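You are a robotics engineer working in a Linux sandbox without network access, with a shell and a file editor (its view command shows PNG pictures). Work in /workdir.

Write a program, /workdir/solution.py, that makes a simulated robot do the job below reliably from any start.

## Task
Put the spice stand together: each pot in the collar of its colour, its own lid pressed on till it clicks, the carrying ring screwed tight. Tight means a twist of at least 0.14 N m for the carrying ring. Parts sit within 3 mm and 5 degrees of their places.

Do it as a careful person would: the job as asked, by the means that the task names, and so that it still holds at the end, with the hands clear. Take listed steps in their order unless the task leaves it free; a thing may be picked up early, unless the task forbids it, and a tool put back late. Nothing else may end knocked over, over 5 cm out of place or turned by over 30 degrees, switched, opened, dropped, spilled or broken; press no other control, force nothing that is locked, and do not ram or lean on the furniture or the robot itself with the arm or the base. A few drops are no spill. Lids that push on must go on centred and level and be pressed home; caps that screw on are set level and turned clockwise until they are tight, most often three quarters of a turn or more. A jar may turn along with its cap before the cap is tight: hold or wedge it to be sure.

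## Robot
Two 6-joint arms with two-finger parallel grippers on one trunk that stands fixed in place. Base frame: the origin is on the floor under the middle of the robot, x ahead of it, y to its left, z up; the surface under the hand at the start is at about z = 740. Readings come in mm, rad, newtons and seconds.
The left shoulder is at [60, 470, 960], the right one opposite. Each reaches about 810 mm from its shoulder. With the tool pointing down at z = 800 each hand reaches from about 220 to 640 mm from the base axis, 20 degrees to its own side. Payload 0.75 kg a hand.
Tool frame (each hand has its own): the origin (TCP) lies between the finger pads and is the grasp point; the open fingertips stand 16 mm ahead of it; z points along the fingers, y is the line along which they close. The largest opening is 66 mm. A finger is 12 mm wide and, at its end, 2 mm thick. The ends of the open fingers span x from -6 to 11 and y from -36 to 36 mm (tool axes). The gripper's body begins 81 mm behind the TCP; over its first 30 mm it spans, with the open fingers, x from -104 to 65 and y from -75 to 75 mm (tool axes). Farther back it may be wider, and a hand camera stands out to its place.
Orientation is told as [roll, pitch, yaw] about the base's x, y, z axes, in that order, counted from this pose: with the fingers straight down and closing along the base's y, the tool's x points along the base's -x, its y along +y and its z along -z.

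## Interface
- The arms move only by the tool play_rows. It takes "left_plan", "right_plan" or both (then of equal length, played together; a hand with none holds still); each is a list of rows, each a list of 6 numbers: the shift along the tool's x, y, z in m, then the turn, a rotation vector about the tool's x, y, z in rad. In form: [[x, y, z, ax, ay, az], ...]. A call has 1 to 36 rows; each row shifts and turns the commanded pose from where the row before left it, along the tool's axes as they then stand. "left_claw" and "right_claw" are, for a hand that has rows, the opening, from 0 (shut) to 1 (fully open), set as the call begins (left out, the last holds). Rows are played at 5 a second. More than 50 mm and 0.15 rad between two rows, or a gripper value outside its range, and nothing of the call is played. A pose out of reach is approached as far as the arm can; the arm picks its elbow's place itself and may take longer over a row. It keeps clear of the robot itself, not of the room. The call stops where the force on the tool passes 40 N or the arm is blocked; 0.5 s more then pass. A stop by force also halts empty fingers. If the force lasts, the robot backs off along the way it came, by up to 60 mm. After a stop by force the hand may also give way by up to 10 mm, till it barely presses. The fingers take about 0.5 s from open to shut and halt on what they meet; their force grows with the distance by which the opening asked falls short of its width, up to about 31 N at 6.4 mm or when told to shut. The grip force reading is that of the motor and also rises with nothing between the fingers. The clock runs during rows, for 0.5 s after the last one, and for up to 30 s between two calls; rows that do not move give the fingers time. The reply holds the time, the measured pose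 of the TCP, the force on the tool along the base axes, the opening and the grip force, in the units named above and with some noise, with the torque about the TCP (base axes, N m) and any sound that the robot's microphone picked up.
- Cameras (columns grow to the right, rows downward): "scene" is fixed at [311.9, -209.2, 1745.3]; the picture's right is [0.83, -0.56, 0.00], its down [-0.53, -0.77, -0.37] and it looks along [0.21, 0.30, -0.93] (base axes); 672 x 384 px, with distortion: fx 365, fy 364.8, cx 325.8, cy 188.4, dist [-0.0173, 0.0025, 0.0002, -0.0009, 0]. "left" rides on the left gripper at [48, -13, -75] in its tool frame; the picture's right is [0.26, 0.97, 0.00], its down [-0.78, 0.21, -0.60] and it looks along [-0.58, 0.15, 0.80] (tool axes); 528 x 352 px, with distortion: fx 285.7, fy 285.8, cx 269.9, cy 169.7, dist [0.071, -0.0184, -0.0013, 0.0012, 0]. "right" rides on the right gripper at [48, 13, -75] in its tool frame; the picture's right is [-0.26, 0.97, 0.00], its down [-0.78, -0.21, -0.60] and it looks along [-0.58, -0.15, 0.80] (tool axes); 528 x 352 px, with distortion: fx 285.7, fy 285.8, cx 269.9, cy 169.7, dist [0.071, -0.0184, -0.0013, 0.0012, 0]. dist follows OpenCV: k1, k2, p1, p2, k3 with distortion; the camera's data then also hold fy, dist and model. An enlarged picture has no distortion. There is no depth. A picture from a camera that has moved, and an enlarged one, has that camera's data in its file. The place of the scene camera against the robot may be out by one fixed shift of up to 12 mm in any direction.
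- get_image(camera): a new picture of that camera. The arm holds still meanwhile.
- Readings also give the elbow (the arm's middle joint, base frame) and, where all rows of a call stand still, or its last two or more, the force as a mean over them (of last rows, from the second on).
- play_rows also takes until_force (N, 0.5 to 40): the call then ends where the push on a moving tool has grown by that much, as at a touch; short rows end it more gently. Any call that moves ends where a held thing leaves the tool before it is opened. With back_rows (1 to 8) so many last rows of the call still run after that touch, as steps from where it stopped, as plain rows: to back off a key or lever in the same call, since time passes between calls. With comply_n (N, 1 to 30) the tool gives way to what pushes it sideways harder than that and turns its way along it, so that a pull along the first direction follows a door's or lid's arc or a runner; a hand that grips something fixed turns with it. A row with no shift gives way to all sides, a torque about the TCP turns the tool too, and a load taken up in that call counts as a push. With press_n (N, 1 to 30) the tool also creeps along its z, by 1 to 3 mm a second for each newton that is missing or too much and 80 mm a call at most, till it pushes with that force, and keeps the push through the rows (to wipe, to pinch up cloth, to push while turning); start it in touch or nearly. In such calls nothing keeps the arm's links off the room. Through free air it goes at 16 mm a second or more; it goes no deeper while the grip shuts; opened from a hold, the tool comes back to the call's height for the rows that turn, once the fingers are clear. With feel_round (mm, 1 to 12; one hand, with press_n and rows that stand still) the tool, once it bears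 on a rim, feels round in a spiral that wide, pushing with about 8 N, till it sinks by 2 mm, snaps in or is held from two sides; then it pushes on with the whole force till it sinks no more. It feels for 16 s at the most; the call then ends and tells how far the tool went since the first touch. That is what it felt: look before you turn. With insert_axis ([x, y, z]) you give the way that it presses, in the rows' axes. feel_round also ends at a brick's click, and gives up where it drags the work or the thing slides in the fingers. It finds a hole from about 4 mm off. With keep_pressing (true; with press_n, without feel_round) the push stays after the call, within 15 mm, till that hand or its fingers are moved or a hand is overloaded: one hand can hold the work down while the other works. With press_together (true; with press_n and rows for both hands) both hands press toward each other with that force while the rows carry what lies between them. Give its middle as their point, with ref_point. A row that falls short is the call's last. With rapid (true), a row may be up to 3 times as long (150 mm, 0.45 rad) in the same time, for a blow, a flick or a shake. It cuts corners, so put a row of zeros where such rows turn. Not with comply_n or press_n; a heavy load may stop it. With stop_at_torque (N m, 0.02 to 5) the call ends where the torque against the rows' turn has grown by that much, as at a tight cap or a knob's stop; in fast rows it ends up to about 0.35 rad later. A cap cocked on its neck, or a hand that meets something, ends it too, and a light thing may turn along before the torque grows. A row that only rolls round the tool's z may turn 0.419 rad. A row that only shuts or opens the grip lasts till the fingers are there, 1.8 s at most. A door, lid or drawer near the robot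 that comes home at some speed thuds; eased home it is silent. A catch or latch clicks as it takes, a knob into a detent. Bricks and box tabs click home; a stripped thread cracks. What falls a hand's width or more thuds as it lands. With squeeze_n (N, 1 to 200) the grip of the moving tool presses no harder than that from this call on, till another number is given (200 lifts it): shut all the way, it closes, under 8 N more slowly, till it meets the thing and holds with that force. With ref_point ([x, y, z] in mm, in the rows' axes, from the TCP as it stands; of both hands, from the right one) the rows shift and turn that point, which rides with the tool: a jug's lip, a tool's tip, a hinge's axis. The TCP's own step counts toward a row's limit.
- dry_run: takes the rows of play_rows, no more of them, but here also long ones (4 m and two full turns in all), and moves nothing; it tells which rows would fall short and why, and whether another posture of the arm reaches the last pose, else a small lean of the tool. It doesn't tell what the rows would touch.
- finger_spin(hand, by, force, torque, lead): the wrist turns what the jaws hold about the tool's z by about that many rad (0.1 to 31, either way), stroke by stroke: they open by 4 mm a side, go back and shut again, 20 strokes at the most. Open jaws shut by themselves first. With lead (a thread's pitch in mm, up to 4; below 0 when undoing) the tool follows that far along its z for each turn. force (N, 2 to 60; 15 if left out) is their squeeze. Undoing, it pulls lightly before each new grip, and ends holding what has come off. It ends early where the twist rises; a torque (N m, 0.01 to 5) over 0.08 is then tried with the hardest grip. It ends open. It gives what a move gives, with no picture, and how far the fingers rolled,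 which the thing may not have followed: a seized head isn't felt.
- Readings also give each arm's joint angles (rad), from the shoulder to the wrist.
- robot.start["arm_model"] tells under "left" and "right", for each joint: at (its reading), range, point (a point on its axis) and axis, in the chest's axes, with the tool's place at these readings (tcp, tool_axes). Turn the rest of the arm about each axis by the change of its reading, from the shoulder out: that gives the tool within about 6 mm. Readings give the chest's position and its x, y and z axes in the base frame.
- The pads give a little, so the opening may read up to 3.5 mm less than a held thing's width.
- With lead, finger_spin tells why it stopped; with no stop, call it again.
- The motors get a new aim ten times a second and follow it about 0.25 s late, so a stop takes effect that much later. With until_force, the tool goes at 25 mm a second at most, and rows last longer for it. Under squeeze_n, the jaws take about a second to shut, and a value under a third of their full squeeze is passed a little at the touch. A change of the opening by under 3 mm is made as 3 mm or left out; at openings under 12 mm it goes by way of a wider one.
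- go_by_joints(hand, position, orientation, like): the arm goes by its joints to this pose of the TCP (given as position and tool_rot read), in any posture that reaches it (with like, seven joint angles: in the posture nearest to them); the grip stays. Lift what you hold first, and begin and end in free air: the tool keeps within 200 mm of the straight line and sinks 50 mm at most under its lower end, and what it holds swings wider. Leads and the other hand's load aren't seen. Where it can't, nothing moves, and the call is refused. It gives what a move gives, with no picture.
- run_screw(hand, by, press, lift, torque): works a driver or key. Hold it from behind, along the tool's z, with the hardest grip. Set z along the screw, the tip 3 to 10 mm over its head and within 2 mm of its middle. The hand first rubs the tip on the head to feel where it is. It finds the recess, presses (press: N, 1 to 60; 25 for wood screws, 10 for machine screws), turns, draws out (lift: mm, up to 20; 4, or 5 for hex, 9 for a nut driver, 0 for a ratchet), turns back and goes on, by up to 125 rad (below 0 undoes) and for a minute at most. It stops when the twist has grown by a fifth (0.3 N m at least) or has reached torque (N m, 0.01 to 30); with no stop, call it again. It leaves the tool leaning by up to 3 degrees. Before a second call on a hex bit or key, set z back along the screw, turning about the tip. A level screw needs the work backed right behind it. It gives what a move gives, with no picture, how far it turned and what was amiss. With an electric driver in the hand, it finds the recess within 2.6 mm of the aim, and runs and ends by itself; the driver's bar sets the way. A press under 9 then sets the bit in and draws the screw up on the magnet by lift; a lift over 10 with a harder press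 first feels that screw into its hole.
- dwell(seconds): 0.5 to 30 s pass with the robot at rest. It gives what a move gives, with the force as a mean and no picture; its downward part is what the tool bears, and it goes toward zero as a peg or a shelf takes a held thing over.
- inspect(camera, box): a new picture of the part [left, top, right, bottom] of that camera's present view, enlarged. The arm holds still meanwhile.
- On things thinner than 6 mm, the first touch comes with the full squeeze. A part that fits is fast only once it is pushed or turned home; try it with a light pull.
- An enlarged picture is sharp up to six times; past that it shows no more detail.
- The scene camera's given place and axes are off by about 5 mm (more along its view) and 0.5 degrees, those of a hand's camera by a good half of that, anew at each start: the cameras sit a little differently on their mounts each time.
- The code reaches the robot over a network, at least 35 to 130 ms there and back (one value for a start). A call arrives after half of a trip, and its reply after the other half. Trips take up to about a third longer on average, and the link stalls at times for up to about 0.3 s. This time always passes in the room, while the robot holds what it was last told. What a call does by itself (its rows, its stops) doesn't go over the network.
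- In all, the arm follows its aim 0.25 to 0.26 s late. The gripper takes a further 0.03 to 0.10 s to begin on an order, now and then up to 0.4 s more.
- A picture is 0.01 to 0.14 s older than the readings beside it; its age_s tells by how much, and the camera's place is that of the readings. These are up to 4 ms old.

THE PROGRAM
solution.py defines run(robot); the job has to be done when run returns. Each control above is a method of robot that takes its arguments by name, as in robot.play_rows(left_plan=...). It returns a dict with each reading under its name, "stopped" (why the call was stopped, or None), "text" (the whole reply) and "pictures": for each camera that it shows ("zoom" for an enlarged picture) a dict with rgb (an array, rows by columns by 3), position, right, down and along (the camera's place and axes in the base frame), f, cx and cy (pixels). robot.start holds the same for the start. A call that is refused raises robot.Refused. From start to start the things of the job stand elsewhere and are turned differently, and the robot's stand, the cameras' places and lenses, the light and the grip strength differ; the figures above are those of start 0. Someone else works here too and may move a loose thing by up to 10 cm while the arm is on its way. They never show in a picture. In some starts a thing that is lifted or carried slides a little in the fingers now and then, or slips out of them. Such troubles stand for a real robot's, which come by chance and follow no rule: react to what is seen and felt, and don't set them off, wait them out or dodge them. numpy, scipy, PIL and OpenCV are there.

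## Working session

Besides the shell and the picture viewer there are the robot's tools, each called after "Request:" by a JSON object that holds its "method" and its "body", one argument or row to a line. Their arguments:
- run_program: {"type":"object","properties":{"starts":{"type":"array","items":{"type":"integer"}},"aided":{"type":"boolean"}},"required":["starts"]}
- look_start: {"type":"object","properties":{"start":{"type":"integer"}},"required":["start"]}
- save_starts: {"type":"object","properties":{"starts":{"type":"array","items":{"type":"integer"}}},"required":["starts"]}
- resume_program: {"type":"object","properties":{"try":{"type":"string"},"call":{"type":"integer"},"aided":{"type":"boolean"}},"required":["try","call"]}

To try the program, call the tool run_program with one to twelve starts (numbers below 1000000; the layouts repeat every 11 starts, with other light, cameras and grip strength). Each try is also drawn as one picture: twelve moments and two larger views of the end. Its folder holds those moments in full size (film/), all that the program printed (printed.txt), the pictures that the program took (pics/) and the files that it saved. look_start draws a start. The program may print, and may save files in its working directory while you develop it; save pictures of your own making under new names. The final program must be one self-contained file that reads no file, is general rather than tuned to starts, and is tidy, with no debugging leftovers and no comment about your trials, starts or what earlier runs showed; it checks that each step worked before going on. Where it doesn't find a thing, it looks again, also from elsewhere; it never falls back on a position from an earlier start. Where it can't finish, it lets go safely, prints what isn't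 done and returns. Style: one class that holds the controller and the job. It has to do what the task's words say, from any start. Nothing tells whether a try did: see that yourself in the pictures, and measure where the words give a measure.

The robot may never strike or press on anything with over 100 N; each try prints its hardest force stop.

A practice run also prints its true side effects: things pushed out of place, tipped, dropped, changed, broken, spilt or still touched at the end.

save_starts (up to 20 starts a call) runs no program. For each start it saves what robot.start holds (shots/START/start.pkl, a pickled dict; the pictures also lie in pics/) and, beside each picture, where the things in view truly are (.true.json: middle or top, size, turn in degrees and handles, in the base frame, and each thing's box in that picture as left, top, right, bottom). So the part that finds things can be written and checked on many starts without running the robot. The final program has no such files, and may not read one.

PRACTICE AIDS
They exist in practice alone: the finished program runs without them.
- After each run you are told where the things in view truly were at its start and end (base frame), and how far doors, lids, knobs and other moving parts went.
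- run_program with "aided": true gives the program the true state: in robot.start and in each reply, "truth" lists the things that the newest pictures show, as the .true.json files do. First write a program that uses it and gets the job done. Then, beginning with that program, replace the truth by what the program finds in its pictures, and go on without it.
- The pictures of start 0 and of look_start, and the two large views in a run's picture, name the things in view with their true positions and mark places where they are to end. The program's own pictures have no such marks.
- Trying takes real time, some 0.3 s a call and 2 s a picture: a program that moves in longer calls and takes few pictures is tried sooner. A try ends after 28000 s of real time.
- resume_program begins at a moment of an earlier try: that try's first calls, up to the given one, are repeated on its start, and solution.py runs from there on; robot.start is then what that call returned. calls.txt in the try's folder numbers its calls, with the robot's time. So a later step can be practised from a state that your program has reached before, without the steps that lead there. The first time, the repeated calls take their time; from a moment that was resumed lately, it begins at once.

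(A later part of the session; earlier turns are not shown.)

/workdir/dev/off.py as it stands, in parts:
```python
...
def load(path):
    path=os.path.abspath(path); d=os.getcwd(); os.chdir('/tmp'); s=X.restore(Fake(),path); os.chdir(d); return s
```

```bash
cd /workdir; cat src/d_plan.py
```

```text
    # ------------------------------------------------------------ planning

    def obstacles(self, *skip):
        """Upright cylinders (x, y, radius, top) round all resting things but those in `skip`."""
        x, y, z = self.stand.pose[:3, 3]
        cylinders = [(x, y, 91, z + COLLAR_TOP)]
        for thing in [self.stand] + self.standing_about():
            if any(thing is other for other in skip):
                continue
            corners, middle = carry(thing.pose, thing.shape.hull), carry(thing.pose, thing.pivot)
            radius = 12 if thing is self.stand else norm((corners - middle)[:, :2], axis=1).max()
            if thing.kind == "lid" and tilt_of(thing.pose) < 5 * DEG:
                cylinders += [(*middle[:2], radius, thing.pose[2, 3] + 10), (*middle[:2], 7.5, corners[:, 2].max())]
            else:
                cylinders.append((*middle[:2], radius, corners[:, 2].max()))
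        return np.array(cylinders)

    def clearance(self, points, obstacles):
        """The least distance from a list of points to the obstacles, the leaflet and the robot's base plate."""
        x, y, z = np.moveaxis(points, -1, 0)
        room = np.minimum(self.back_line + 0.5 * (z - TABLE_Z) - x, np.maximum(x - PLATE_FRONT, z - PLATE_TOP))
        for cx, cy, radius, top in obstacles:
            room = np.minimum(room, np.maximum(np.hypot(x - cx, y - cy) - radius, z - top))
        return room.min(axis=-1)

    def strain(self, hand, tools):
        """How near to its joints' limits the arm comes at each pose; infinite beyond them."""
        q = self.solve(hand, tools)
        margin = np.minimum(q - JOINT_LOW, JOINT_HIGH - q) / (0.15, 0.15, 0.25, 0.8, 0.6, 0.6)
        strain = 2 * np.square(np.maximum(1 - margin, 0)).sum(axis=-1) + 0.05 * np.abs(q[..., [3, 5]]).sum(axis=-1)
        return np.where((margin >= 0).all(axis=-1), strain, np.inf)

    def pose_costs(self, hand, tools, opening, obstacles, floor):
        """The cost of working at each tool pose; infinite where the hand has no room or no way in."""
        costs = np.full(tools.shape[:-2], np.inf)
        usable = (tools[..., 2, 2] < -np.cos(53 * DEG)) & (np.abs(tools[..., 2, 1]) < 0.5)
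        tools = tools[usable]
        strain = np.max([self.strain(hand, way) for way in (tools, tools @ NEAR_LOOK, shift(z=LIFT) @ tools)], axis=0)
        usable[usable], tools, strain = np.isfinite(strain), tools[np.isfinite(strain)], strain[np.isfinite(strain)]
        points = carry(tools, hand_points(opening))
        room = np.min([self.clearance(points, obstacles), self.clearance(points - 25 * tools[:, None, :3, 2], obstacles),
                       points[:, 24:, 2].min(axis=1) - max(floor, BOARD_Z), 8 * (points[:, :8, 2].min(axis=1) - floor + 1)],
                      axis=0)
        tilt, glance = np.pi - tilt_of(tools), np.pi - tilt_of(tools @ self.told_mount[hand])
        cost = strain + (tilt / (25 * DEG)) ** 2 + (glance / (55 * DEG)) ** 2 + 8 * tools[:, 2, 1] ** 2
        costs[usable] = np.where(room < 0, np.inf, cost + 4 * np.maximum(1 - room / 14, 0) ** 2)
        return costs

    def berth(self, thing, poses, extra=0.0, is_seat=False, skip=()):
        """A place where a thing can rest, in any of these poses, with the cost of each hand's grasps there."""
        berth = SimpleNamespace(poses=poses, is_seat=is_seat, extra=extra, onward=0.0 if is_seat else np.inf, costs={},
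                                obstacles=self.obstacles(thing, *skip), floor=carry(poses[0], thing.shape.hull)[:, 2].min())
        for hand, grip in product(HANDS, GRIPS[thing.kind]):
            if grip.fits or not is_seat:
                berth.costs[hand, grip] = self.pose_costs(hand, poses[:, None] @ grasp_poses(grip), grip.opening,
                                                          berth.obstacles, berth.floor)
        return berth

    def seat_of(self, thing):
        """Where a part belongs, in the stand's frame."""
        if thing.kind == "ring":
            return shift(z=BOSS_TOP)
        if thing.kind == "lid" and self.pot_under(thing):
            return shift(*self.pot_under(thing)[0].seat[:2, 3], COLLAR_FLOOR + LID_SEAT)
        return shift(*COLLARS[self.collar_colours.index(thing.colour)], COLLAR_FLOOR + LID_SEAT * (thing.kind == "lid"))

    def pot_under(self, thing):
        """A list of the seated pot of this thing's colour, if there is one."""
        return [other for other in self.seated() if other.kind == "pot" and other.colour == thing.colour]

    def free_spots(self, thing):
        """Clear spots on the table just in front of the board: one in the middle and one to each side."""
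        obstacles, spots = self.obstacles(thing), []
        for middle in (0, 110, -140):
            row = [np.array([self.home[0, 3] - 188, middle + y, TABLE_Z]) for y in (0, 35, -35, 70, -70)]
            spots += [spot for spot in row
                      if self.clearance(spot[None] - (thing.shape.size, 0, 0), obstacles) > thing.shape.size + 15][:1]
        return spots

    def berths(self, thing):
        """A part's seat and the places where it may be put down on the way, each with the cost from there on."""
        berths = [self.berth(thing, self.stand.pose @ self.seat_of(thing) @ spins(24), is_seat=True,
                             skip=self.pot_under(thing) + [self.stand])]
        for spot in self.free_spots(thing):
            upright = self.berth(thing, resting(thing.shape, spot, 0, 0) @ spins(24))
            upright.ends_as = upright
            berths.append(upright)
            for (tilt, final_tilt), yaw in product(RELEASES[thing.kind][1:], np.arange(12) * 30 * DEG):
                if thing.kind == "ring" or tilt_of(thing.pose) > 60 * DEG:
                    berths.append(self.berth(thing, resting(thing.shape, spot, tilt, yaw) @ SYMMETRY[thing.kind], 3.0))
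                    berths[-1].ends_as = berths[-1] if final_tilt else upright
        for _ in range(3):
            onward = self.onward_costs(berths)
            for berth in berths[1:]:
                legs = [(costs.min(axis=0) + onward[key]).min() for key, costs in berth.ends_as.costs.items()]
                berth.onward = LEG_COST + berth.extra + min(legs)
        return berths

    @staticmethod
    def onward_costs(berths):
        """For each hand and grasp, the cost of the best way on once the part is held like that."""
        onward = {}
        for berth in berths:
            for key, costs in berth.costs.items():
                onward[key] = np.minimum(onward.get(key, np.inf), costs.min(axis=0) + berth.onward)
        return onward

    def best_grasp(self, thing, hands=HANDS):
        """The grasp with which the best way to the thing's seat begins, or None."""
        variants = SYMMETRY[thing.kind]
        onward = {} if thing is self.stand else self.onward_costs(self.berths(thing))
        options = []
        for (hand, grip), costs in self.berth(thing, thing.pose @ variants).costs.items():
            costs = costs + onward.get((hand, grip), 0.0 if thing is self.stand else np.inf)
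            variant, grasp = np.unravel_index(costs.argmin(), costs.shape)
            if hand in hands:
                options.append(SimpleNamespace(cost=costs.min(), hand=hand, grip=grip,
                                               local=variants[variant] @ grasp_poses(grip)[grasp]))
        return cheapest(options)

    def best_placing(self, hand, aside=False):
        """Where and in which pose the held thing is best put next, or None; `aside` rules out its seat."""
        hold, options = self.held[hand], []
        for berth in self.berths(hold.thing)[aside:]:
            if (hand, hold.grip) in berth.costs:
                costs = self.pose_costs(hand, berth.poses @ inv(hold.pose), hold.grip.opening, berth.obstacles, berth.floor)
                options.append(SimpleNamespace(cost=costs.min() + min(berth.onward, 100), pose=berth.poses[costs.argmin()],
                                               is_seat=berth.is_seat))
        return cheapest(options)

    def travel(self, hand, tool):
        """Goes to a pose through free air, higher up where something is in the way."""
        start, goal = self.joints(hand), self.solve(hand, tool)
        if not np.isfinite(goal).all():
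            return False
        points = hand_points(self.opening(hand))
        if hand in self.held:
            points = np.vstack([points, carry(self.held[hand].pose, self.held[hand].thing.shape.hull)])
        obstacles, base, offsets = self.obstacles(), self.base[hand].pose, self.offsets[hand].angles

        def room(a, b):
            clouds = carry(np.array([base @ forward(hand, q + offsets) for q in np.linspace(a, b, 25)]), points)
            return np.minimum(self.clearance(clouds, obstacles), clouds[..., 2].min(axis=1) - BOARD_Z)

        def raised(q, by):
            return np.clip(q + by * np.array([0, -1.4, 0.6, 0, 0.8, 0]), JOINT_LOW, JOINT_HIGH) if by else q

        direct = room(start, goal)
        if direct.min() > min(18, direct[0] - 1, direct[-1] - 1):
            return self.follow(hand, [goal], rest=2)
        rise = next((by for by in (0.05, 0.1, 0.2, 0.3) if room(raised(start, by), raised(goal, by)).min() > 18), 0.4)
        return self.follow(hand, [raised(start, rise), raised(goal, rise), goal], rest=2)

    def face(self, hand, point, distance, swing=0.0, roll=0.0):
        """Takes the hand to where its camera has a good view of a point."""
        choices = np.array(list(product((1, 1.2, 1.5, 1.9), np.arange(0, 46, 5) * DEG)))
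        tools = np.array([gaze(hand, point, distance * far, tilt, swing, roll) for far, tilt in choices])
        points = carry(tools, hand_points(FULL_OPENING))
        room = np.minimum(self.clearance(points, self.obstacles()), points[..., 2].min(axis=1) - BOARD_Z - 20)
        costs = np.where(room > 25, self.strain(hand, tools) + 6 * choices[:, 0] + ((choices[:, 1] - 0.15) / 0.45) ** 2, np.inf)
        return np.isfinite(costs.min()) and self.travel(hand, tools[costs.argmin()])

    def park(self, hand):
        """Takes the hand aside, out of the scene camera's view of the board."""
        tool = shift(*(SHOULDER[hand] + (280, 0, 20))) @ FINGERS_DOWN
        if np.abs(self.solve(hand, tool) - self.joints(hand)).max() > 0.15:
            self.travel(hand, tool)

    def take_turn(self, hand):
        """Makes room for a hand to work, and opens it."""
        self.park(HANDS[hand == "left"])
        if self.opening(hand) < FULL_OPENING - 2:
            self.wait(hand, 1, opening=FULL_OPENING)

    def calibrate(self, hand):
        """Learns the errors of an arm and its camera from its own fingers and three views of the stand."""
        self.take_turn(hand)
        seen = 0
        for swing, roll in ((0, 0), (-30, -25), (30, 25)):
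            if self.face(hand, carry(self.stand.pose, self.stand.pivot), 230, swing * DEG, roll * DEG):
                if not seen:
                    self.calibrate_mount(hand)
                tips = () if seen else tipped(STAND, self.stand.pose, 4 * DEG)
                seen += self.sight(hand, self.stand, 15 if seen else 40, tips)
        return seen >= 2

    # ------------------------------------------------------------ handling

    def locate(self, camera, thing, reach=30.0):
        """Looks for a thing that may have moved, turned or tipped."""
        self.suppose(thing, thing.pose)
        if thing is self.stand:
            return self.sight(camera, thing, reach, [thing.pose @ turn(z=spin * DEG) for spin in range(-40, 41, 10) if spin])
        rest = levelled(thing.pose, thing.pivot) if tilt_of(thing.pose) < 35 * DEG else thing.pose
        others = tipped(thing.shape, rest, 10 * DEG) + tipped(thing.shape, rest, 22 * DEG)[1:]
        return self.sight(camera, thing, reach, others, thorough=True)

    def visit(self, hand, thing):
        """Has a good look at a thing, from another side too if it doesn't show from the first."""
        self.take_turn(hand)
        thing.checked = any(self.face(hand, carry(thing.pose, thing.pivot), 190, swing * DEG, swing * DEG)
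                            and self.locate(hand, thing) for swing in (0, 30))
        if not thing.checked:
            self.missed(thing)
        return thing.checked

    def missed(self, thing):
        """Notes that a thing is not where it seemed to be."""
        thing.checked = False
        self.mirages.append((thing.shape, carry(thing.pose, thing.pivot)))

    def grip(self, thing, hands=HANDS):
        """Looks at a thing from afar and from near and shuts the fingers on it; returns the grasp, or None."""
        grasp = self.best_grasp(thing, hands)
        if grasp is None:
            return None
        hand = grasp.hand
        grasp = self.best_grasp(thing, [hand]) if self.visit(hand, thing) else None
        if grasp is None:
            return None
        self.wait(hand, 1, opening=grasp.grip.opening)
        if not (self.travel(hand, thing.pose @ grasp.local @ NEAR_LOOK) and self.sight(hand, thing, 8)):
            return None
        tool = thing.pose @ grasp.local
        self.settle(hand, tool @ shift(z=-28), 2.5, 5)
        self.settle(hand, tool, 1.2, 1.5)
        self.wait(hand, 5, opening=0)
        if not 0.45 * grasp.grip.width < self.opening(hand) < grasp.grip.width + 3.5:
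            self.let_go(hand, grasp.grip.opening)
            self.missed(thing)
            return None
        return grasp

    def take(self, thing):
        """Grips a part; returns the hand that has it, or None."""
        grasp = self.grip(thing)
        if grasp is None:
            return None
        in_hand = inv(self.tool(grasp.hand)) @ thing.pose
        in_hand = shift(y=-carry(in_hand, (0, 0, grasp.grip.height))[1]) @ in_hand
        self.held[grasp.hand] = SimpleNamespace(thing=thing, pose=in_hand, grip=grasp.grip)
        return grasp.hand

    def lift(self, hand):
        self.glide(hand, shift(z=LIFT) @ self.tool(hand), pace=20)
        return self.check_hold(hand)

    def check_hold(self, hand):
        """Whether the part is still in the fingers; if so, looks how it sits there."""
        if self.holding(hand):
            self.sight_held(hand)
        return self.holding(hand)

    def holding(self, hand):
        return self.opening(hand) > 0.45 * self.held[hand].grip.width

    def let_go(self, hand, opening=None):
        """Opens the fingers and draws them back."""
        if hand in self.held:
            hold = self.held.pop(hand)
            self.suppose(hold.thing, self.tool(hand) @ hold.pose)
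            opening = hold.grip.opening
        self.wait(hand, 4, opening=opening)
        tool = self.tool(hand)
        self.glide(hand, tool @ shift(z=-25), pace=15, rest=0)
        self.glide(hand, tool @ NEAR_LOOK)

    def put_down(self, hand, pose):
        """Sets the held part down on the table."""
        hold = self.held[hand]
        if not (self.travel(hand, shift(z=LIFT) @ pose @ inv(hold.pose)) and self.holding(hand)):
            return False
        self.glide(hand, shift(z=20) @ pose @ inv(hold.pose))
        if not self.check_hold(hand):
            return False
        goal = pose @ inv(hold.pose)
        self.settle(hand, shift(z=7) @ goal, 3, 3)
        self.glide(hand, shift(z=-2) @ goal, free=False, pace=4, rest=2)
        self.let_go(hand)
        hold.thing.checked = self.locate(hand, hold.thing, 12) or self.visit(hand, hold.thing)
        return hold.thing.checked

    def unload(self):
        """Empties the hands after a step has failed: what is still held is put down, what fell is lost."""
        for hand, hold in list(self.held.items()):
            if self.holding(hand):
                height = BOARD_Z + 100 - carry(self.tool(hand) @ hold.pose, hold.thing.shape.hull)[:, 2].min()
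                self.glide(hand, shift(z=max(height, 0)) @ self.tool(hand), pace=20)
                placing = self.best_placing(hand, aside=True)
                if placing:
                    self.put_down(hand, placing.pose)
            if hand in self.held:
                if self.holding(hand):
                    self.glide(hand, shift(z=-110) @ self.tool(hand), free=False, pace=5, until_force=10)
                self.let_go(hand)
                hold.thing.checked = False
```

```bash
cd /workdir; cat src/e_seat.py src/z_run.py src/build.sh
```

```text
    # ------------------------------------------------------------ fitting the parts

    def shake_stand(self, by=2.0):
        """Allows for the stand having been nudged."""
        self.loosen(self.stand, [by, by, 0, 0, 0, by / 60])

    def enter(self, hand, pose):
        """Lowers the held part past the rim of its seat, in the turn that `pose` has; False if it won't go."""
        hold = self.held[hand]
        rim, facing = RIMS[hold.thing.kind], turn(*rotation_vector(pose))

        def above(height, aside=(0, 0)):
            seat = carry(self.stand.pose @ self.seat_of(hold.thing), ORIGIN)
            return shift(*(seat + (*aside, height))) @ facing @ inv(hold.pose)

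        def look(reach):
            return self.holding(hand) and self.sight(hand, self.stand, reach) and self.check_hold(hand)

        self.shake_stand()
        if not (self.travel(hand, above(LIFT)) and look(20)):
            return False
        for aside in ((0, 0), (0, 0), (1.3, 0), (-1.3, 0), (0, 1.3), (0, -1.3)):
            self.glide(hand, above(rim + 14), pace=15, rest=2)
            self.shake_stand(1.0)
            if not look(6):
                return False
            foot = hold.pose[:3, 3]
            self.settle(hand, above(rim + 4, aside), 0.6, 2.5, foot)
            self.note("hover", hand, above(0))
            self.glide(hand, above(rim - 5, aside), free=False, pace=4)
            for _ in range(5):
                miss = difference(above(0, aside), self.tool(hand), foot)
                self.note("down", hand, above(0))
                if -miss[2] < max(rim - 3, 4.5) or "snap" in self.sounds or not self.holding(hand):
                    return self.holding(hand)
                self.edge_over(hand, np.r_[np.clip(0.7 * miss[:2], -1.5, 1.5), -1])
        return False

    def note(self, text, hand, goal):
        pass

    def set_in(self, hand):
        """Lowers the pot until it stands on its collar's floor."""
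        tool = self.tool(hand)
        height = carry(inv(self.stand.pose) @ tool, self.held[hand].pose[:3, 3])[2] - COLLAR_FLOOR
        self.glide(hand, shift(z=-height - 3) @ tool, free=False, pace=5)
        return True

    def press_on(self, hand):
        """Presses the lid down ever harder, keeping it over its pot's middle, until it clicks."""
        hold = self.held[hand]
        seat = carry(self.stand.pose @ self.seat_of(hold.thing), ORIGIN)
        for _ in range(14):
            miss = (seat - carry(self.tool(hand) @ hold.pose, ORIGIN))[:2]
            self.note("press", hand, self.stand.pose @ self.seat_of(hold.thing) @ inv(hold.pose))
            if "snap" in self.sounds or self.borne(hand) > 32 or norm(miss) > 6:
                break
            self.press(hand, 3.5 if norm(miss) < 3 else 0, np.clip(0.7 * miss, -2, 2))
        self.anchor(hand)
        return "snap" in self.sounds

    def twist(self, hand):
        """The clockwise torque with which the wrist turns."""
        return self.reading[hand + "_moment"][2]

    def screw(self, hand):
        """Turns the ring clockwise, stroke by stroke, until it bears well over the torque that counts as tight."""
        self.stroke(hand)
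        for _ in range(12):
            if not self.regrip(hand):
                return False
            if not self.stroke(hand) and self.tighten(hand):
                return True
        return False

    def stroke(self, hand):
        """Presses lightly and turns the wrist clockwise to its end; False if the torque rose on the way."""
        self.press(hand, 10 - max(self.borne(hand), 0))
        free = self.drive(hand, [np.r_[self.aim[hand][:5], WRIST_TURN]], stop_at_torque=0.15)
        self.note("stroke", hand, self.stand.pose @ shift(z=BOSS_TOP) @ inv(self.held[hand].pose))
        return free and self.twist(hand) < 0.15

    def tighten(self, hand):
        """Turns on in small steps as far as the wrist goes; True once the torque holds at rest."""
        self.press(hand, 10 - max(self.borne(hand), 0))
        while self.aim[hand][5] < WRIST_TURN + 0.1 and self.holding(hand):
            self.drive(hand, [self.aim[hand] + np.r_[np.zeros(5), 0.04 if self.twist(hand) > 0.1 else 0.08]], rest=2)
            self.note("tighten", hand, self.tool(hand))
            if self.twist(hand) > TIGHT_READING:
                self.drive(hand, [np.r_[self.aim[hand][:5], self.joints(hand)[5]]])
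                return True
        return False

    def regrip(self, hand):
        """Lets go of the ring, turns the wrist back and takes the ring's loop by its flat sides."""
        hold = self.held[hand]
        seat = shift(z=BOSS_TOP + 1.5) @ turn(z=heading((inv(self.stand.pose) @ self.tool(hand) @ hold.pose)[:3, 0]))
        self.wait(hand, 3, opening=WRENCH_GRIP.opening)
        self.press(hand, -10)
        grasps = seat @ SYMMETRY["ring"] @ grasp_poses(WRENCH_GRIP)[0]
        rolls = self.solve(hand, self.stand.pose @ grasps)[:, 5]
        if not np.isfinite(rolls).all():
            return False
        choice = np.where(rolls > -WRIST_TURN, rolls, np.inf).argmin()
        self.drive(hand, [np.r_[self.aim[hand][:5], rolls[choice]]], rest=2)
        self.shake_stand()
        self.sight(hand, self.stand, 8)
        self.settle(hand, self.stand.pose @ grasps[choice], 1.2, 2)
        self.wait(hand, 4, opening=0)
        hold.pose, hold.grip = inv(self.tool(hand)) @ self.stand.pose @ seat, WRENCH_GRIP
        return self.holding(hand) and self.opening(hand) < 12

    def in_place(self, thing, high=0.0):
        """Whether a part's pose is that of its seat, or up to `high` mm above it."""
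        seat = inv(self.stand.pose) @ thing.pose
        miss = seat[:3, 3] - self.seat_of(thing)[:3, 3]
        return norm(miss[:2]) < 3.5 and -3.5 < miss[2] < 3 + high and tilt_of(seat) < 5 * DEG

    def assign_seat(self, thing, seat):
        """Counts a part as a piece of the stand from now on, or, with None, no longer."""
        thing.seat = seat
        self.stand.shape = loaded(STAND, [(other.shape, other.seat[:3, 3]) for other in self.seated() if other.kind != "ring"])
        self.ride()

    def confirm(self, hand, thing):
        """Looks whether a part sits in its place."""
        facing = turn(z=heading((inv(self.stand.pose) @ thing.pose)[:3, 0]))
        for swing in (None, 0, 30):
            if swing is not None:
                self.face(hand, carry(self.stand.pose, self.seat_of(thing)[:3, 3]), 200, swing * DEG, swing * DEG)
            self.shake_stand()
            self.suppose(thing, self.stand.pose @ self.seat_of(thing) @ facing)
            if self.sight(hand, self.stand, 10) and self.sight(hand, thing, 8):
                seat = inv(self.stand.pose) @ thing.pose
                self.note("seat %s %s %.1f" % (thing.kind, seat[:3, 3] - self.seat_of(thing)[:3, 3], tilt_of(seat) / DEG), hand, self.tool(hand))
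                if self.in_place(thing):
                    self.assign_seat(thing, shift(z=self.seat_of(thing)[2, 3] - seat[2, 3]) @ levelled(seat))
                    return True
        thing.checked = False
        return False

    def audit(self):
        """Looks whether the fitted parts still sit in their places; a lid in its place vouches for its pot."""
        hand, fitted = nearer_hand(self.stand.pose[:3, 3]), self.seated()
        if not self.visit(hand, self.stand):
            return False
        for thing in reversed(fitted):
            if thing.kind != "pot" or not any(other.kind == "lid" and other.colour == thing.colour for other in self.seated()):
                self.assign_seat(thing, None)
                self.confirm(hand, thing)
        return len(self.seated()) == len(fitted)

    def advance(self, thing, aside=False):
        """Takes a part and fits it, or else puts it where it can be taken on from."""
        if self.in_place(thing) and (thing.fast or thing.kind == "pot"):
            hand = nearer_hand(self.stand.pose[:3, 3])
            return self.visit(hand, self.stand) and self.confirm(hand, thing)
        hand = self.take(thing)
        if hand is None:
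            return False
        self.sounds = ""
        if aside or not self.in_place(thing, 4):
            thing.fast = False
            placing = self.lift(hand) and self.best_placing(hand, aside)
            if not placing:
                return False
            if not placing.is_seat:
                return self.put_down(hand, placing.pose)
            if not self.enter(hand, placing.pose):
                return False
        thing.fast = {"pot": self.set_in, "lid": self.press_on, "ring": self.screw}[thing.kind](hand)
        self.let_go(hand)
        return thing.fast and self.confirm(hand, thing)


def run(robot):
    SpiceStandJob(robot).run()
#!/bin/sh
# usage: src/build.sh [experiment]  -> solution.py
cd /workdir
if [ -n "$1" ]; then cat src/[a-y]_*.py dev/xbase.py dev/$1.py > solution.py; else cat src/[a-z]_*.py > solution.py; fi
cat src/[a-y]_*.py dev/xbase.py > dev/lib.py
python3 -c "import ast;ast.parse(open('solution.py').read())"
```

```bash
cd /workdir; cat src/f_job.py; cat dev/xbase.py dev/x9.py dev/x11.py dev/off.py dev/ed.py dev/ev.sh
```

```text
    # ------------------------------------------------------------ finding things

    def charts(self, zoom, places=()):
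        """Yields top views with their cameras: the scene camera's, then the hands' from one place after another."""
        for hand in HANDS:
            self.park(hand)
        yield "scene", self.chart("scene", zoom)
        for point in [*places, *SWEEP]:
            hand = nearer_hand(point)
            self.take_turn(hand)
            if self.face(hand, np.array([*point[:2], BOARD_Z]), 330):
                yield hand, self.chart(hand, 1)

    def chart(self, camera, zoom):
        """A top view of as much of the work area as a camera takes in, with spots to search round."""
        lens, pose = self.lens[camera], self.camera_now(camera)
        pitch = max(30.0, 0.06 * (pose[2, 3] - BOARD_Z))
        pixels, tile = project(lens, carry(inv(pose), grid(pitch))), lens.size / zoom
        inside = ((pixels > -15) & (pixels < lens.size + 15)).all(axis=1)
        corners = np.array(list(product(np.linspace(0, 1, int(np.ceil(zoom))), repeat=2))) * (lens.size - tile)
        views = [self.view(camera, np.r_[corner, corner + tile]) for corner in corners
                 if (np.abs(pixels[inside] - corner - tile / 2) < tile / 2).all(axis=1).any()]
        chart = chart_of(views, pose, grid(pitch))
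        chart.spots, chart.pitch = grid(pitch)[inside], pitch
        return chart

    def find_stand(self):
        for camera, chart in self.charts(1.9):
            guesses = attitudes(ATTITUDES["stand"], heading(self.stand.pose[:3, 0]))
            fit = strongest(scan(chart, self.stand.shape, guesses, chart.spots, 2), chart.told)
            if fit and fit.score > 0.35:
                self.suppose(self.stand, chart.told @ fit.seen)
                if self.sight(camera, self.stand, 15):
                    return True
        return False

    def candidates(self, chart, shape, on_stand):
        """What may be a loose part of this shape, on top of the stand or beside it; each with its weight."""
        off_middle = norm((chart.spots - self.stand.pose[:3, 3])[:, :2], axis=1)
        if on_stand:
            spots, tilts = chart.spots[off_middle < 91 + chart.pitch] + 20 * UP, ATTITUDES[shape.name] + PROPPED[shape.name]
        else:
            spots, tilts = chart.spots[off_middle > 91 - chart.pitch / 2], ATTITUDES[shape.name]
        found = []
        for fit in scan(chart, shape, attitudes(tilts), spots, 18, 15 if on_stand else 1.5):
            pose = chart.told @ fit.seen
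            middle = carry(pose, shape.middle)
            if (fit.score > LEAST_SCORE and fit.evidence > 50 and middle[0] < self.back_line
                    and (on_stand or norm((middle - self.stand.pose[:3, 3])[:2]) > 100)):
                doubts = sum(seemed is shape and norm((middle - at)[:2]) < 25 for seemed, at in self.mirages)
                found.append(SimpleNamespace(shape=shape, pose=pose, middle=middle,
                                             weight=fit.evidence * 0.4 ** doubts * (0.75 if on_stand else 1)))
        return found

    def share_out(self, candidates, sought):
        """Gives the likeliest candidates to the sought parts; True if each got one that leaves little doubt."""
        for thing in sought:
            thing.found = thing.checked = False
            thing.tints[:] = 0
        clear = 0
        for candidate in sorted(candidates, key=lambda candidate: -candidate.weight):
            takers = [thing for thing in sought if thing.shape is candidate.shape and not thing.found]
            rivals = [thing for thing in self.standing_about() if thing.seat is None or thing.shape is candidate.shape
                      or thing.kind == "lid" and candidate.shape is POT]
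            if takers and all(norm((candidate.middle - carry(rival.pose, rival.pivot))[:2]) > 36 for rival in rivals):
                self.suppose(takers[0], candidate.pose)
                takers[0].found = True
                clear += candidate.weight > 80
        return clear == len(sought)

    def still_there(self, chart, thing):
        fits = search(chart, thing.shape, [inv(chart.told) @ thing.pose], 12, 0, doubt=(30, 30, 3, 0.03, 0.03, 0.03))
        return max(fit.score for fit in fits) > LEAST_SCORE + 0.05

    def survey(self):
        """Finds the loose parts that are not, or no longer, where they were last checked."""
        lost = [thing.pose[:3, 3] for thing in self.loose() if thing.colour and not thing.checked]
        sought, candidates = None, []
        for _, chart in self.charts(3.8, lost[:2]):
            chart.known = known_edges(chart, self.stand.shape, inv(chart.told) @ self.stand.pose)
            if sought is None:
                sought = [thing for thing in self.loose() if not (thing.checked and self.still_there(chart, thing))]
            for on_stand in (False, True):
                for shape in (POT, LID, RING):
                    if any(thing.shape is shape for thing in sought):
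                        candidates += self.candidates(chart, shape, on_stand)
                if self.share_out(candidates, sought):
                    return

    def take_stock(self):
        """Looks afresh where the stand and all loose parts are."""
        for hand in HANDS:
            self.park(hand)
        if self.locate("scene", self.stand) or self.find_stand():
            self.survey()

    def check_parts(self):
        """Looks at each newly found part from near by, and tells the colours apart."""
        for thing in sorted(self.loose(), key=lambda thing: thing.pose[1, 3]):
            if thing.found and not thing.checked:
                thing.found = self.visit(nearer_hand(thing.pose[:3, 3]), thing)
        self.collar_colours = colours_of(self.stand.tints, COLOURS)
        for kind in ("pot", "lid"):
            things = [thing for thing in self.loose() if thing.kind == kind]
            used = [thing.colour for thing in self.seated() if thing.kind == kind]
            if things:
                colours = colours_of(np.vstack([thing.tints for thing in things]), [c for c in COLOURS if c not in used])
                for thing, colour in zip(things, colours):
                    thing.colour = colour

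    # ------------------------------------------------------------ moving the stand

    def blockers(self, goal):
        """The loose parts that the stand would touch on its way to a point."""
        way = np.linspace(self.stand.pose[:2, 3], goal[:2], 12)
        return [thing for thing in self.loose() if thing.found and not self.on_stand(thing)
                and cdist(carry(thing.pose, thing.shape.hull)[:, :2], way).min() < 98]

    def far_off(self):
        return min(norm((self.stand.pose[:3, 3] - SHOULDER[hand])[:2]) for hand in HANDS) > WORKING_REACH + 5

    def draw_near(self):
        """Takes one step toward having the stand where a hand can work on it from straight above."""
        here = self.stand.pose[:3, 3]
        hand = nearer_hand(here)
        bearings = heading(here - SHOULDER[hand]) + np.linspace(-0.2, 0.2, 41)
        goals = [np.r_[SHOULDER[hand][:2] + WORKING_REACH * np.array([np.cos(a), np.sin(a)]), here[2]] for a in bearings]
        goal = min(goals, key=lambda goal: norm(goal - here) + 300 * len(self.blockers(goal))
                   + 30 * max(abs(goal[0] - self.home[0, 3] + 20) - 45, 0))
        if self.blockers(goal):
            return self.advance(self.blockers(goal)[0], aside=True)
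        if self.grip(self.stand, [hand]) is None:
            return False
        way, start = goal - self.stand.pose[:3, 3], self.tool(hand)
        self.glide(hand, shift(*way[:2] / np.ceil(norm(way) / 40)) @ start, free=False, pace=12)
        self.stand.pose = shift(*difference(self.tool(hand), start)[:2]) @ self.stand.pose
        self.ride()
        self.let_go(hand, STUD_GRIP.opening)
        return self.locate(hand, self.stand)

    def put_back(self):
        """Pushes the stand toward where it stood, by its rim and with both open fingers."""
        hand = nearer_hand(self.stand.pose[:3, 3])
        if not self.visit(hand, self.stand):
            return False
        way = (self.home - self.stand.pose)[:3, 3] * (1, 1, 0)
        facing = turn(z=heading(way)) @ turn(y=-22 * DEG) @ FINGERS_DOWN @ shift(*-FINGERTIP)
        start, end = (shift(*(at - gap * unit(way) + 4 * UP)) @ facing
                      for at, gap in ((self.stand.pose[:3, 3], 105), (self.home[:3, 3], 98)))
        if self.blockers(self.home[:3, 3]) or not np.isfinite(self.strain(hand, np.array([start, end]))).all():
            return False
        if not self.travel(hand, shift(z=40) @ start):
            return False
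        self.settle(hand, start, 3, 1.5)
        self.glide(hand, end, free=False, pace=8)
        self.stand.pose = shift(*(way - 10 * unit(way))) @ self.stand.pose
        self.ride()
        self.glide(hand, shift(*(10 * UP - 20 * unit(way))) @ end, rest=0)
        self.glide(hand, shift(*(70 * UP - 25 * unit(way))) @ end)
        return self.visit(hand, self.stand)

    # ------------------------------------------------------------ the job

    def on_stand(self, thing):
        return norm((carry(thing.pose, thing.pivot) - self.stand.pose[:3, 3])[:2]) < 100

    def next_part(self):
        """Pots come first, then their lids, then the ring; among like parts, one that is in the others' way."""
        ready = [thing for thing in self.loose() if thing.failures < MOST_FAILURES
                 and (thing.kind != "lid" or self.pot_under(thing))]
        return min(ready, default=None, key=lambda thing: (list(RIMS).index(thing.kind), not thing.found,
                                                           not self.on_stand(thing), thing.failures))

    def assemble(self):
        """Works on one part after another, and takes stock anew whenever a step has gone wrong."""
        in_doubt = True
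        for _ in range(80):
            self.step_done()
            if in_doubt:
                self.take_stock()
            self.check_parts()
            thing = self.next_part()
            if thing is None:
                return
            if self.far_off() and self.stand.failures < 4:
                thing, done = self.stand, self.draw_near()
            else:
                done = thing.found and self.advance(thing)
            in_doubt = not done
            if in_doubt:
                thing.failures += 1
                self.unload()
                if thing.failures == 2 and self.seated():
                    self.audit()

    def step_done(self):
        pass

    def strayed(self):
        return norm((self.stand.pose - self.home)[:2, 3])

    def work(self):
        for hand in HANDS:
            self.anchor(hand)
        if self.find_stand():
            self.back_line = self.stand.pose[0, 3] + 178
            self.calibrate("left")
            self.calibrate("right")
            self.home = self.stand.pose.copy()
            self.finish()

    def finish(self):
        for _ in range(3):
            self.assemble()
            for _ in range(3):
                if self.strayed() > 35:
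                    self.put_back()
            if self.audit():
                break

    def run(self):
        try:
            self.work()
        except self.robot.Refused as refusal:
            print("The robot refused a move:", refusal)
            self.unload()
        for hand in HANDS:
            self.park(hand)
        undone = [" ".join(filter(None, (thing.colour, thing.kind))) for thing in self.loose()]
        print("Not in place: " + ", ".join(undone) if undone else "The spice stand is put together.")

import pickle,time,sys
np.set_printoptions(precision=1,suppress=True,linewidth=250)
TN={'round spice stand':(STAND,None),'carrying ring':(RING,None)}
for c in COLOURS: TN[c+' spice pot']=(POT,c); TN[c+' pot lid']=(LID,c)
def truth_pose(t,shape):
    T=shift(*t['centre'])@turn(z=t['yaw']*DEG)
    if shape is RING: T=T@turn(x=t['tilt']*DEG)
    return T@shift(*-shape.middle)
def nm(t): return (t.colour+' ' if t.colour else '')+t.kind
class X(SpiceStandJob):
    def __init__(s,robot):
        super().__init__(robot); s.truth={t['name']:t for t in robot.start.get('truth',[])}; s.log=[]; s.verbose=False; s.n=0; s.n0=0; s.jl=open('joints.txt','w'); s.dl=open('detail.txt','w')
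    def p(s,*a,loud=False):
        print(*a,file=s.dl,flush=True)
        if loud or s.verbose: print(*a)
    def call(s,control,**a):
        r=super().call(control,**a); s.n+=1
        if control not in('inspect','get_image'):
            h=a.get('hand') or ('left' if 'left_plan' in a else 'right'); fr=sys._getframe(1); st=[]
            while fr and fr.f_code.co_name!='run': st.append(fr.f_code.co_name); fr=fr.f_back
            with np.printoptions(precision=3): s.jl.write('%d %.1f %s %s aim %s q %s'%(s.n,s.reading['time'],h[0],'<'.join(x for x in st if x not in('play','drive','follow'))[:40],s.aim[h],s.joints(h)))
            s.jl.write(' p %s F %s M %s w %.1f\n'%(s.tool(h)[:3,3],s.force(h),np.array(s.reading[h+'_moment'])*100,s.opening(h))); s.jl.flush()
        for t in r.get('truth') or []: s.truth[t['name']]=t
        extra=[l for l in r['text'].split('\n') if l and not l.startswith(('time','left_','right_','chest','truth','stops so far')) and 'joints allow' not in l ]
        if (extra and control not in('get_image','inspect')) or r.get('stopped'):
            t=str([e[:110] for e in extra]); s.p('   !!',s.n,control,s.reading['time'],t,loud=not any(k in t for k in('snap','torque')))
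        return r
    def trace(s,view,thing,fit):
        if fit is None: s.p('   no fit'); return
        shape=thing.shape if thing else finger_shape(s.opening(view.camera))
        im=view.rgb[:,:,::-1].copy(); P,_=visible_outline(view,shape,fit.seen,2.5)
        for u in project(view,carry(fit.seen,P)) if len(P) else []: cv2.circle(im,(int(u[0]*16),int(u[1]*16)),14,(255,0,255),-1,cv2.LINE_AA,4)
        n=len(s.log); name=nm(thing) if thing else 'fingers'; who=sys._getframe(2).f_code.co_name; who=sys._getframe(1).f_code.co_name[5:]+'<'+who
        cv2.putText(im,'%s %.2f e%.0f'%(name,fit.score,fit.evidence),(70,18),0,.6,(0,255,255),2); cv2.imwrite('t%03d.jpg'%n,im)
        held=thing is not None and view.camera in s.held and s.held[view.camera].thing is thing
        was=None if thing is None else s.camera_pose(view)@inv(s.camera_on_hand(view.camera))@s.held[view.camera].pose if held else thing.pose
        s.log.append(dict(name=name,who=who,view={k:v for k,v in vars(view).items() if k not in('tones','maps','known')},seen=fit.seen,score=fit.score,ev=fit.evidence,cam=s.camera_pose(view),was=was,opening=s.opening(view.camera) if view.camera in HANDS else 0,truth=dict(s.truth)))
        d=difference(s.camera_pose(view)@fit.seen,was,thing.pivot) if thing else difference(fit.seen,inv(s.camera_on_hand(view.camera)))
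        s.p('   t%d #%d %s %s %s %.2f e%.0f'%(n,s.n,view.camera[0],who,name,fit.score,fit.evidence),d[:3],'tilt %.1f'%(tilt_of(s.camera_pose(view)@fit.seen)/DEG),loud=False)
    def checkpoint(s):
        class P(pickle.Pickler):
            def persistent_id(p,o): return next((k for k,v in globals().items() if v is o and (k.endswith('_GRIP') or k in('POT','LID','RING','STAND'))),None) if isinstance(o,(Grip,SimpleNamespace)) else None
        P(open('state%d.pkl'%s.n,'wb')).dump({k:v for k,v in vars(s).items() if k not in('robot','log','jl','dl','reading') and not callable(v)}|{'lens':{c:SimpleNamespace(**{k:v for k,v in vars(l).items() if k not in('rgb','tones')}) for c,l in s.lens.items()}}); s.p('checkpoint',s.n)
    @classmethod
    def restore(c,robot,path):
        class U(pickle.Unpickler):
            def persistent_load(p,k): return globals()[k]
        s=c.__new__(c); vars(s).update(U(open(path,'rb')).load()); s.robot=robot; s.reading=robot.start; s.log=[]; s.jl=open('joints.txt','w'); s.dl=open('detail.txt','w'); return s
    def save(s):
        for l in s.log: l['view']['rgb']=cv2.imencode('.jpg',l['view']['rgb'],[1,97])[1] if l['view']['rgb'].ndim==3 else l['view']['rgb']
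        pickle.dump(s.log,open('log.pkl','wb'))
    def force(s,h): return np.array(s.reading[h+'_wrist_force'])
    def learn(s,view,thing,fit):
        p=thing.pose; ok=super().learn(view,thing,fit); d=difference(thing.pose,p,thing.pivot)
        if s.surprise>3.5 or not ok: s.p('      surprise %.1f'%s.surprise,ok,nm(thing),d[:3],d[3:]/DEG,loud=not ok)
        return ok
    def grip(s,th,hands=HANDS):
        g=super().grip(th,hands)
        if g: d=difference(s.tool(g.hand),th.pose@g.local,FINGERTIP); s.p('gripped',nm(th),g.hand,'cost %.1f tilt %.0f'%(g.cost,180-tilt_of(s.tool(g.hand))/DEG),'w',s.opening(g.hand),'miss',d[:3],d[3:]/DEG,'F',s.force(g.hand),'call',s.n)
        else: s.p('NO GRIP',nm(th),s.n)
        return g
    def note(s,t,h,goal):
        d=difference(s.tool(h),goal,s.held[h].pose[:3,3] if h in s.held else ORIGIN); s.p('  ',t,d[:3],'F',s.force(h),'Mz',s.twist(h),'w',s.opening(h),'snap' if 'snap' in s.sounds else '',s.n)
    def calibrate(s,h):
        ok=super().calibrate(h); s.p('cal',h,ok,s.offsets[h].angles/DEG,s.base[h].pose[:3,3],s.mount[h].pose[:3,3],loud=not ok); return ok
    def step_done(s): s.wait('left',1); s.checkpoint()
    def advance(s,th,aside=False):
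        n=s.n; ok=super().advance(th,aside); s.p('ADV',nm(th),'ok' if ok else 'FAILED','seated' if th.seat is not None else '','#%d'%n,'%.0f'%s.reading['time'],loud=not ok and th.failures in(1,5)); return ok
    def survey(s):
        super().survey(); s.p('SURVEY','#%d'%s.n,'new:',[t.kind for t in s.loose() if t.found and not t.checked] if any(t.colour for t in s.parts) else '','lost:',[nm(t) for t in s.loose() if not t.found],loud=not all(t.found for t in s.parts)); s.p('   ',[(t.kind[0],carry(t.pose,t.pivot).round().tolist(),round(tilt_of(t.pose)/DEG)) for t in s.loose() if t.found and not t.checked])
    def candidates(s,chart,shape,on):
        t0=time.process_time(); c=super().candidates(chart,shape,on); s.p('   cand',shape.name,on,'%.0fs'%(time.process_time()-t0),[(round(k.weight),k.middle.round().tolist(),round(tilt_of(k.pose)/DEG)) for k in sorted(c,key=lambda k:-k.weight)[:6]]); return c
    def chart(s,camera,zoom):
        c=super().chart(camera,zoom); cv2.imwrite('chart%03d.jpg'%s.n,c.rgb[:,:,::-1]); return c
    def check_parts(s):
        new=any(t.found and not t.checked for t in s.loose()); ok=super().check_parts()
        if new:
            s.p('collars',s.collar_colours,(s.stand.tints[:,:3]/s.stand.tints[:,3:]*100).round().tolist())
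            for t in s.loose(): s.p('   ',nm(t),t.found,carry(t.pose,t.pivot),'tilt %.0f'%(tilt_of(t.pose)/DEG),(t.tints[:,:3]/(t.tints[:,3:]+1e-9)*100).round(),t.tints[:,3])
        return ok
    def audit(s):
        ok=super().audit(); s.p('AUDIT',ok,s.n,loud=not ok); return ok
    def put_back(s):
        ok=super().put_back(); s.p('BACK',ok,(s.stand.pose-s.home)[:2,3],loud=not ok); return ok
def load_view(l):
    v=SimpleNamespace(**l['view'])
    if v.rgb.ndim<3: v.rgb=cv2.imdecode(v.rgb,1)
    v.screen=getattr(v,'screen',None); v.known=None
    if v.screen: sc=v.screen; v.screen=None; v.known=known_edges(v,sc[0],inv(sc[1])); v.screen=sc
    pass; v.tones=np.log(cv2.GaussianBlur(v.rgb.astype(np.float32),(0,0),0.6)+30); v.maps={}; return v
def drawfit(v,shape,seen,k=1,gap=2.5):
    im=cv2.resize(v.rgb[:,:,::-1],None,fx=k,fy=k,interpolation=cv2.INTER_CUBIC); P,_=visible_outline(v,shape,seen,gap)
    for u in (project(v,carry(seen,P))+.5)*k-.5: cv2.circle(im,(int(u[0]*16),int(u[1]*16)),12,(255,0,255),-1,cv2.LINE_AA,4)
    return im

def run(robot):
    s=X(robot)
    try: s.run()
    finally: s.save()

class Y(X):
    """drops things on purpose, to test the recovery"""
    def play(s,hand,rows,opening=None,**o):
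        if not hasattr(s,'rng'): s.rng=np.random.default_rng(int(abs(s.robot.start['left_position'][0]*10+s.robot.start['right_position'][1]*777))+SEED); s.dropped={}
        fr=sys._getframe(1); st=[]
        while fr: st.append(fr.f_code.co_name); fr=fr.f_back
        if hand in s.held and s.holding(hand) and opening is None and len(rows)>3 and not o and 'unload' not in st:
            th=s.held[hand].thing; P=s.tool(hand)@s.held[hand].pose
            w=PROB[th.kind]*(1 if 'enter' in st and 'travel' in st else .3 if 'enter' in st and 'settle' not in st and P[2,3]>s.stand.pose[2,3]+s.seat_of(th)[2,3]+25 else .12 if 'lift' in st or 'travel' in st else 0)
            if s.dropped.get(id(th),0)<1 and s.rng.random()<w:
                s.dropped[id(th)]=1; n=len(rows); k=int(s.rng.integers(max(n-7,0),n-2)) if 'travel' in st else int(s.rng.integers(0,n-2))
                rows=np.array(rows); a=s.rng.normal(size=2)*.004
                if k: super().play(hand,rows[:k])
                super().play(hand,[rows[k]+np.r_[a,0,0,0,0],rows[k+1]-np.r_[a,0,0,0,0]],opening=s.opening(hand)+14)
                s.wait(hand,2); s.wait(hand,4,opening=0); s.anchor(hand); s.call('get_image',camera='scene')
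                t=next((t for k2,t in s.truth.items() if k2 in TN and TN[k2][0] is th.shape and TN[k2][1]==th.colour),None)
                s.p('DROP',nm(th),'#%d'%s.n,'rel',np.array(t['centre'])-s.stand.pose[:3,3],'tilt',t['tilt'],loud=True)
                return False
        return super().play(hand,rows,opening,**o)
    def candidates(s,chart,shape,on):
        if s.n>50 and not hasattr(chart,'saved'):
            chart.saved=1; pickle.dump(dict(view={k:v for k,v in vars(chart).items() if k not in('tones','maps','known','rgb')}|{'rgb':cv2.imencode('.jpg',chart.rgb,[1,97])[1]},truth=dict(s.truth),stand=(s.stand.shape,s.stand.pose),sought=[nm(t) for t in s.loose() if not t.checked]),open('chart%03d.pkl'%s.n,'wb'))
        return super().candidates(chart,shape,on)
    def put_back(s): return True
SEED=0; PROB=dict(pot=.35,lid=.4,ring=.7)
def run(robot):
    s=Y(robot)
    try: s.run()
    finally: s.save()
from lib import *
import lib,os
class Fake:
    class Refused(Exception): pass
    def __init__(s): s.start={}
def load(path):
    path=os.path.abspath(path); d=os.getcwd(); os.chdir('/tmp'); s=X.restore(Fake(),path); os.chdir(d); return s
def sub(p,pairs):
    p='/workdir/src/'+p; s=open(p).read()
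    for a,b in pairs:
        assert s.count(a)==1,(p,s.count(a),a)
        s=s.replace(a,b)
    open(p,'w').write(s)
def between(p,a,b,new):
    p='/workdir/src/'+p; s=open(p).read(); i=s.index(a); j=s.index(b,i+1) if b else len(s)
    open(p,'w').write(s[:i]+new+s[j:])
#!/bin/sh
# short event list of a run
grep -h "^ADV\|^DROP\|^SURVEY\|^NO GRIP\|^AUDIT\|!!\|^gripped" /workdir/runs/$1/detail.txt | grep -v "\['stops so far\|heard: snap\|torque grew" | sed 's/ miss .*call/ call/; s/the commanded pose is now.*//; s/play_rows//' | cut -c1-150
```

```bash
cd /workdir; src/build.sh x9; cat dev/t1.py; ls runs/036_start14 | grep state; dev/ev.sh 036_start14 | tail -30
```

```text
from off import *
s=load('../runs/035_start3/state522.pkl')
th=s.parts[-1]
print(th.pose[:3],carry(th.pose,th.pivot), s.back_line, s.stand.pose[:3,3])
print('lowest',carry(th.pose,RING.hull)[:,2].min())
b=s.berth(th,th.pose@SYMMETRY['ring'])
for k,c in b.costs.items(): print(k[0],k[1].height,np.isfinite(c).sum(),c.min())
grip=STEM_GRIP
tools=((th.pose@SYMMETRY['ring'])[:,None]@grasp_poses(grip)).reshape(-1,4,4)
ok=(tools[:,2,2]<-np.cos(53*DEG))&(np.abs(tools[:,2,1])<.5)
h='right'; idx=np.where(ok)[0]; t=tools[ok]
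st=np.array([s.strain(h,w) for w in (t,t@NEAR_LOOK,shift(z=LIFT)@t)]); print(ok.sum(),np.isfinite(st).sum(axis=1))
for i in np.where(np.isfinite(st).all(axis=0))[0][:12]:
    P=carry(t[i],hand_points(26)); print(idx[i],round(180-tilt_of(t[i])/DEG),s.clearance(P,b.obstacles).round(),P[24:,2].min().round(),P[:8,2].min().round(1),b.floor.round(1))
for bb in s.berths(th)[:16]: print(bb.is_seat,bb.poses[0][:3,3],round(bb.onward,1),{(k[0][0],k[1].height):round(c.min(),1) for k,c in bb.costs.items()})
state108.pkl
state132.pkl
state164.pkl
state195.pkl
state210.pkl
state25.pkl
state253.pkl
state285.pkl
state308.pkl
state347.pkl
state369.pkl
state409.pkl
state457.pkl
state484.pkl
state530.pkl
state562.pkl
state563.pkl
state588.pkl
state602.pkl
state615.pkl
state628.pkl
state641.pkl
state72.pkl
state89.pkl
gripped red lid left cost 1.0 tilt 5 w 13.7 call 447
ADV red lid ok seated #437 734
gripped blue lid left cost 0.9 tilt 5 w 13.7 call 469
DROP blue lid #480 rel [37.8 37.8 56. ] tilt 0
ADV blue lid FAILED  #457 768
SURVEY #509 new: ['lid'] lost: []
gripped blue lid left cost 1.0 tilt 5 w 13.7 call 520
ADV blue lid ok seated #512 900
gripped white lid right cost 6.4 tilt 40 w 13.7 call 540
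ADV white lid ok seated #530 950
NO GRIP ring 562
ADV ring FAILED  #562 952
SURVEY #576 new: [] lost: []
NO GRIP ring 576
ADV ring FAILED  #576 960
AUDIT True 587
SURVEY #601 new: [] lost: []
NO GRIP ring 601
ADV ring FAILED  #601 976
SURVEY #614 new: [] lost: []
NO GRIP ring 614
ADV ring FAILED  #614 982
SURVEY #627 new: [] lost: []
NO GRIP ring 627
ADV ring FAILED  #627 987
SURVEY #640 new: [] lost: []
NO GRIP ring 640
ADV ring FAILED  #640 992
SURVEY #653 new: [] lost: []
AUDIT True 663
```

```bash
cd /workdir; ls shots/3 shots/3/pics; python3 - <<'E'
import json,glob
for s in range(11):
    f=glob.glob(f'shots/{s}/pics/*scene*true.json')[0]
    T=json.load(open(f))
    T=T if isinstance(T,list) else T.get('things',T)
    print(s,[(t['name'].replace(' spice','').replace(' pot lid',' L').replace('carrying ','')[:9],[round(v) for v in t['centre'][:2]],round(t.get('yaw',0)) if 'ring' in t['name'] else '') for t in T if 'centre' in t])
E
```

```text
shots/3:
pics
start.pkl

shots/3/pics:
000_left.json
000_left.png
000_left.true.json
000_right.json
000_right.png
000_right.true.json
000_scene.json
000_scene.png
000_scene.true.json
0 [('round sta', [537, 129], ''), ('red pot', [673, -81], ''), ('green pot', [585, 277], ''), ('blue pot', [527, -230], ''), ('white pot', [616, 409], ''), ('red L', [508, 349], ''), ('green L', [434, -146], ''), ('blue L', [490, 455], ''), ('white L', [409, -58], ''), ('ring', [642, -197], -158), ('grey felt', [549, 137], '')]
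1 [('round sta', [546, 77], ''), ('red pot', [648, -55], ''), ('green pot', [600, 237], ''), ('blue pot', [661, -231], ''), ('white pot', [638, 343], ''), ('red L', [476, 398], ''), ('green L', [426, -110], ''), ('blue L', [410, 262], ''), ('white L', [440, -187], ''), ('ring', [530, -298], 22), ('grey felt', [546, 77], '')]
2 [('round sta', [536, 113], ''), ('red pot', [669, -50], ''), ('green pot', [680, 264], ''), ('blue pot', [521, -309], ''), ('white pot', [652, 350], ''), ('red L', [476, 395], ''), ('green L', [489, -207], ''), ('blue L', [423, -31], ''), ('white L', [423, -126], ''), ('ring', [588, -266], -100), ('grey felt', [559, 88], '')]
3 [('round sta', [560, 33], ''), ('red pot', [700, 202], ''), ('green pot', [588, 238], ''), ('blue pot', [579, -222], ''), ('white pot', [614, 360], ''), ('red L', [464, 277], ''), ('green L', [412, -184], ''), ('blue L', [485, 376], ''), ('white L', [488, -106], ''), ('ring', [681, -224], -140), ('grey felt', [559, 48], '')]
4 [('round sta', [560, 25], ''), ('red pot', [588, 205], ''), ('green pot', [690, 214], ''), ('blue pot', [530, -207], ''), ('white pot', [600, 297], ''), ('red L', [430, 181], ''), ('green L', [487, -288], ''), ('blue L', [437, 281], ''), ('white L', [439, -178], ''), ('ring', [614, -292], 154), ('grey felt', [560, 25], '')]
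5 [('round sta', [543, 13], ''), ('red pot', [672, 68], ''), ('green pot', [635, -131], ''), ('blue pot', [624, -349], ''), ('white pot', [531, 352], ''), ('red L', [456, 245], ''), ('green L', [460, -276], ''), ('blue L', [417, 161], ''), ('white L', [404, -150], ''), ('ring', [525, -151], -72), ('grey felt', [543, 13], '')]
6 [('round sta', [560, 75], ''), ('red pot', [593, -100], ''), ('green pot', [587, 212], ''), ('blue pot', [672, -214], ''), ('white pot', [554, 415], ''), ('red L', [419, 317], ''), ('green L', [512, -322], ''), ('blue L', [459, 389], ''), ('white L', [482, -150], ''), ('ring', [617, -312], 67), ('grey felt', [560, 75], '')]
7 [('round sta', [551, 22], ''), ('red pot', [601, -176], ''), ('green pot', [609, 216], ''), ('blue pot', [571, -373], ''), ('white pot', [541, 306], ''), ('red L', [428, 195], ''), ('green L', [446, -107], ''), ('blue L', [459, 300], ''), ('white L', [475, -367], ''), ('ring', [587, -279], -155), ('grey felt', [551, 22], '')]
8 [('round sta', [537, 50], ''), ('red pot', [638, -129], ''), ('green pot', [596, 208], ''), ('blue pot', [636, -282], ''), ('white pot', [543, 285], ''), ('red L', [401, 232], ''), ('green L', [438, -229], ''), ('blue L', [478, 256], ''), ('white L', [407, -84], ''), ('ring', [628, -209], 133), ('grey felt', [537, 50], '')]
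9 [('round sta', [552, 100], ''), ('red pot', [611, -48], ''), ('green pot', [622, 274], ''), ('blue pot', [605, -286], ''), ('white pot', [568, 357], ''), ('red L', [476, 421], ''), ('green L', [423, -180], ''), ('blue L', [443, 241], ''), ('white L', [414, -38], ''), ('ring', [522, -135], -8), ('grey felt', [551, 110], '')]
10 [('round sta', [539, 115], ''), ('red pot', [685, 129], ''), ('green pot', [639, 295], ''), ('blue pot', [594, -108], ''), ('white pot', [540, 461], ''), ('red L', [422, 401], ''), ('green L', [486, -50], ''), ('blue L', [472, 294], ''), ('white L', [443, -219], ''), ('ring', [654, -149], -24), ('grey felt', [549, 139], '')]
```

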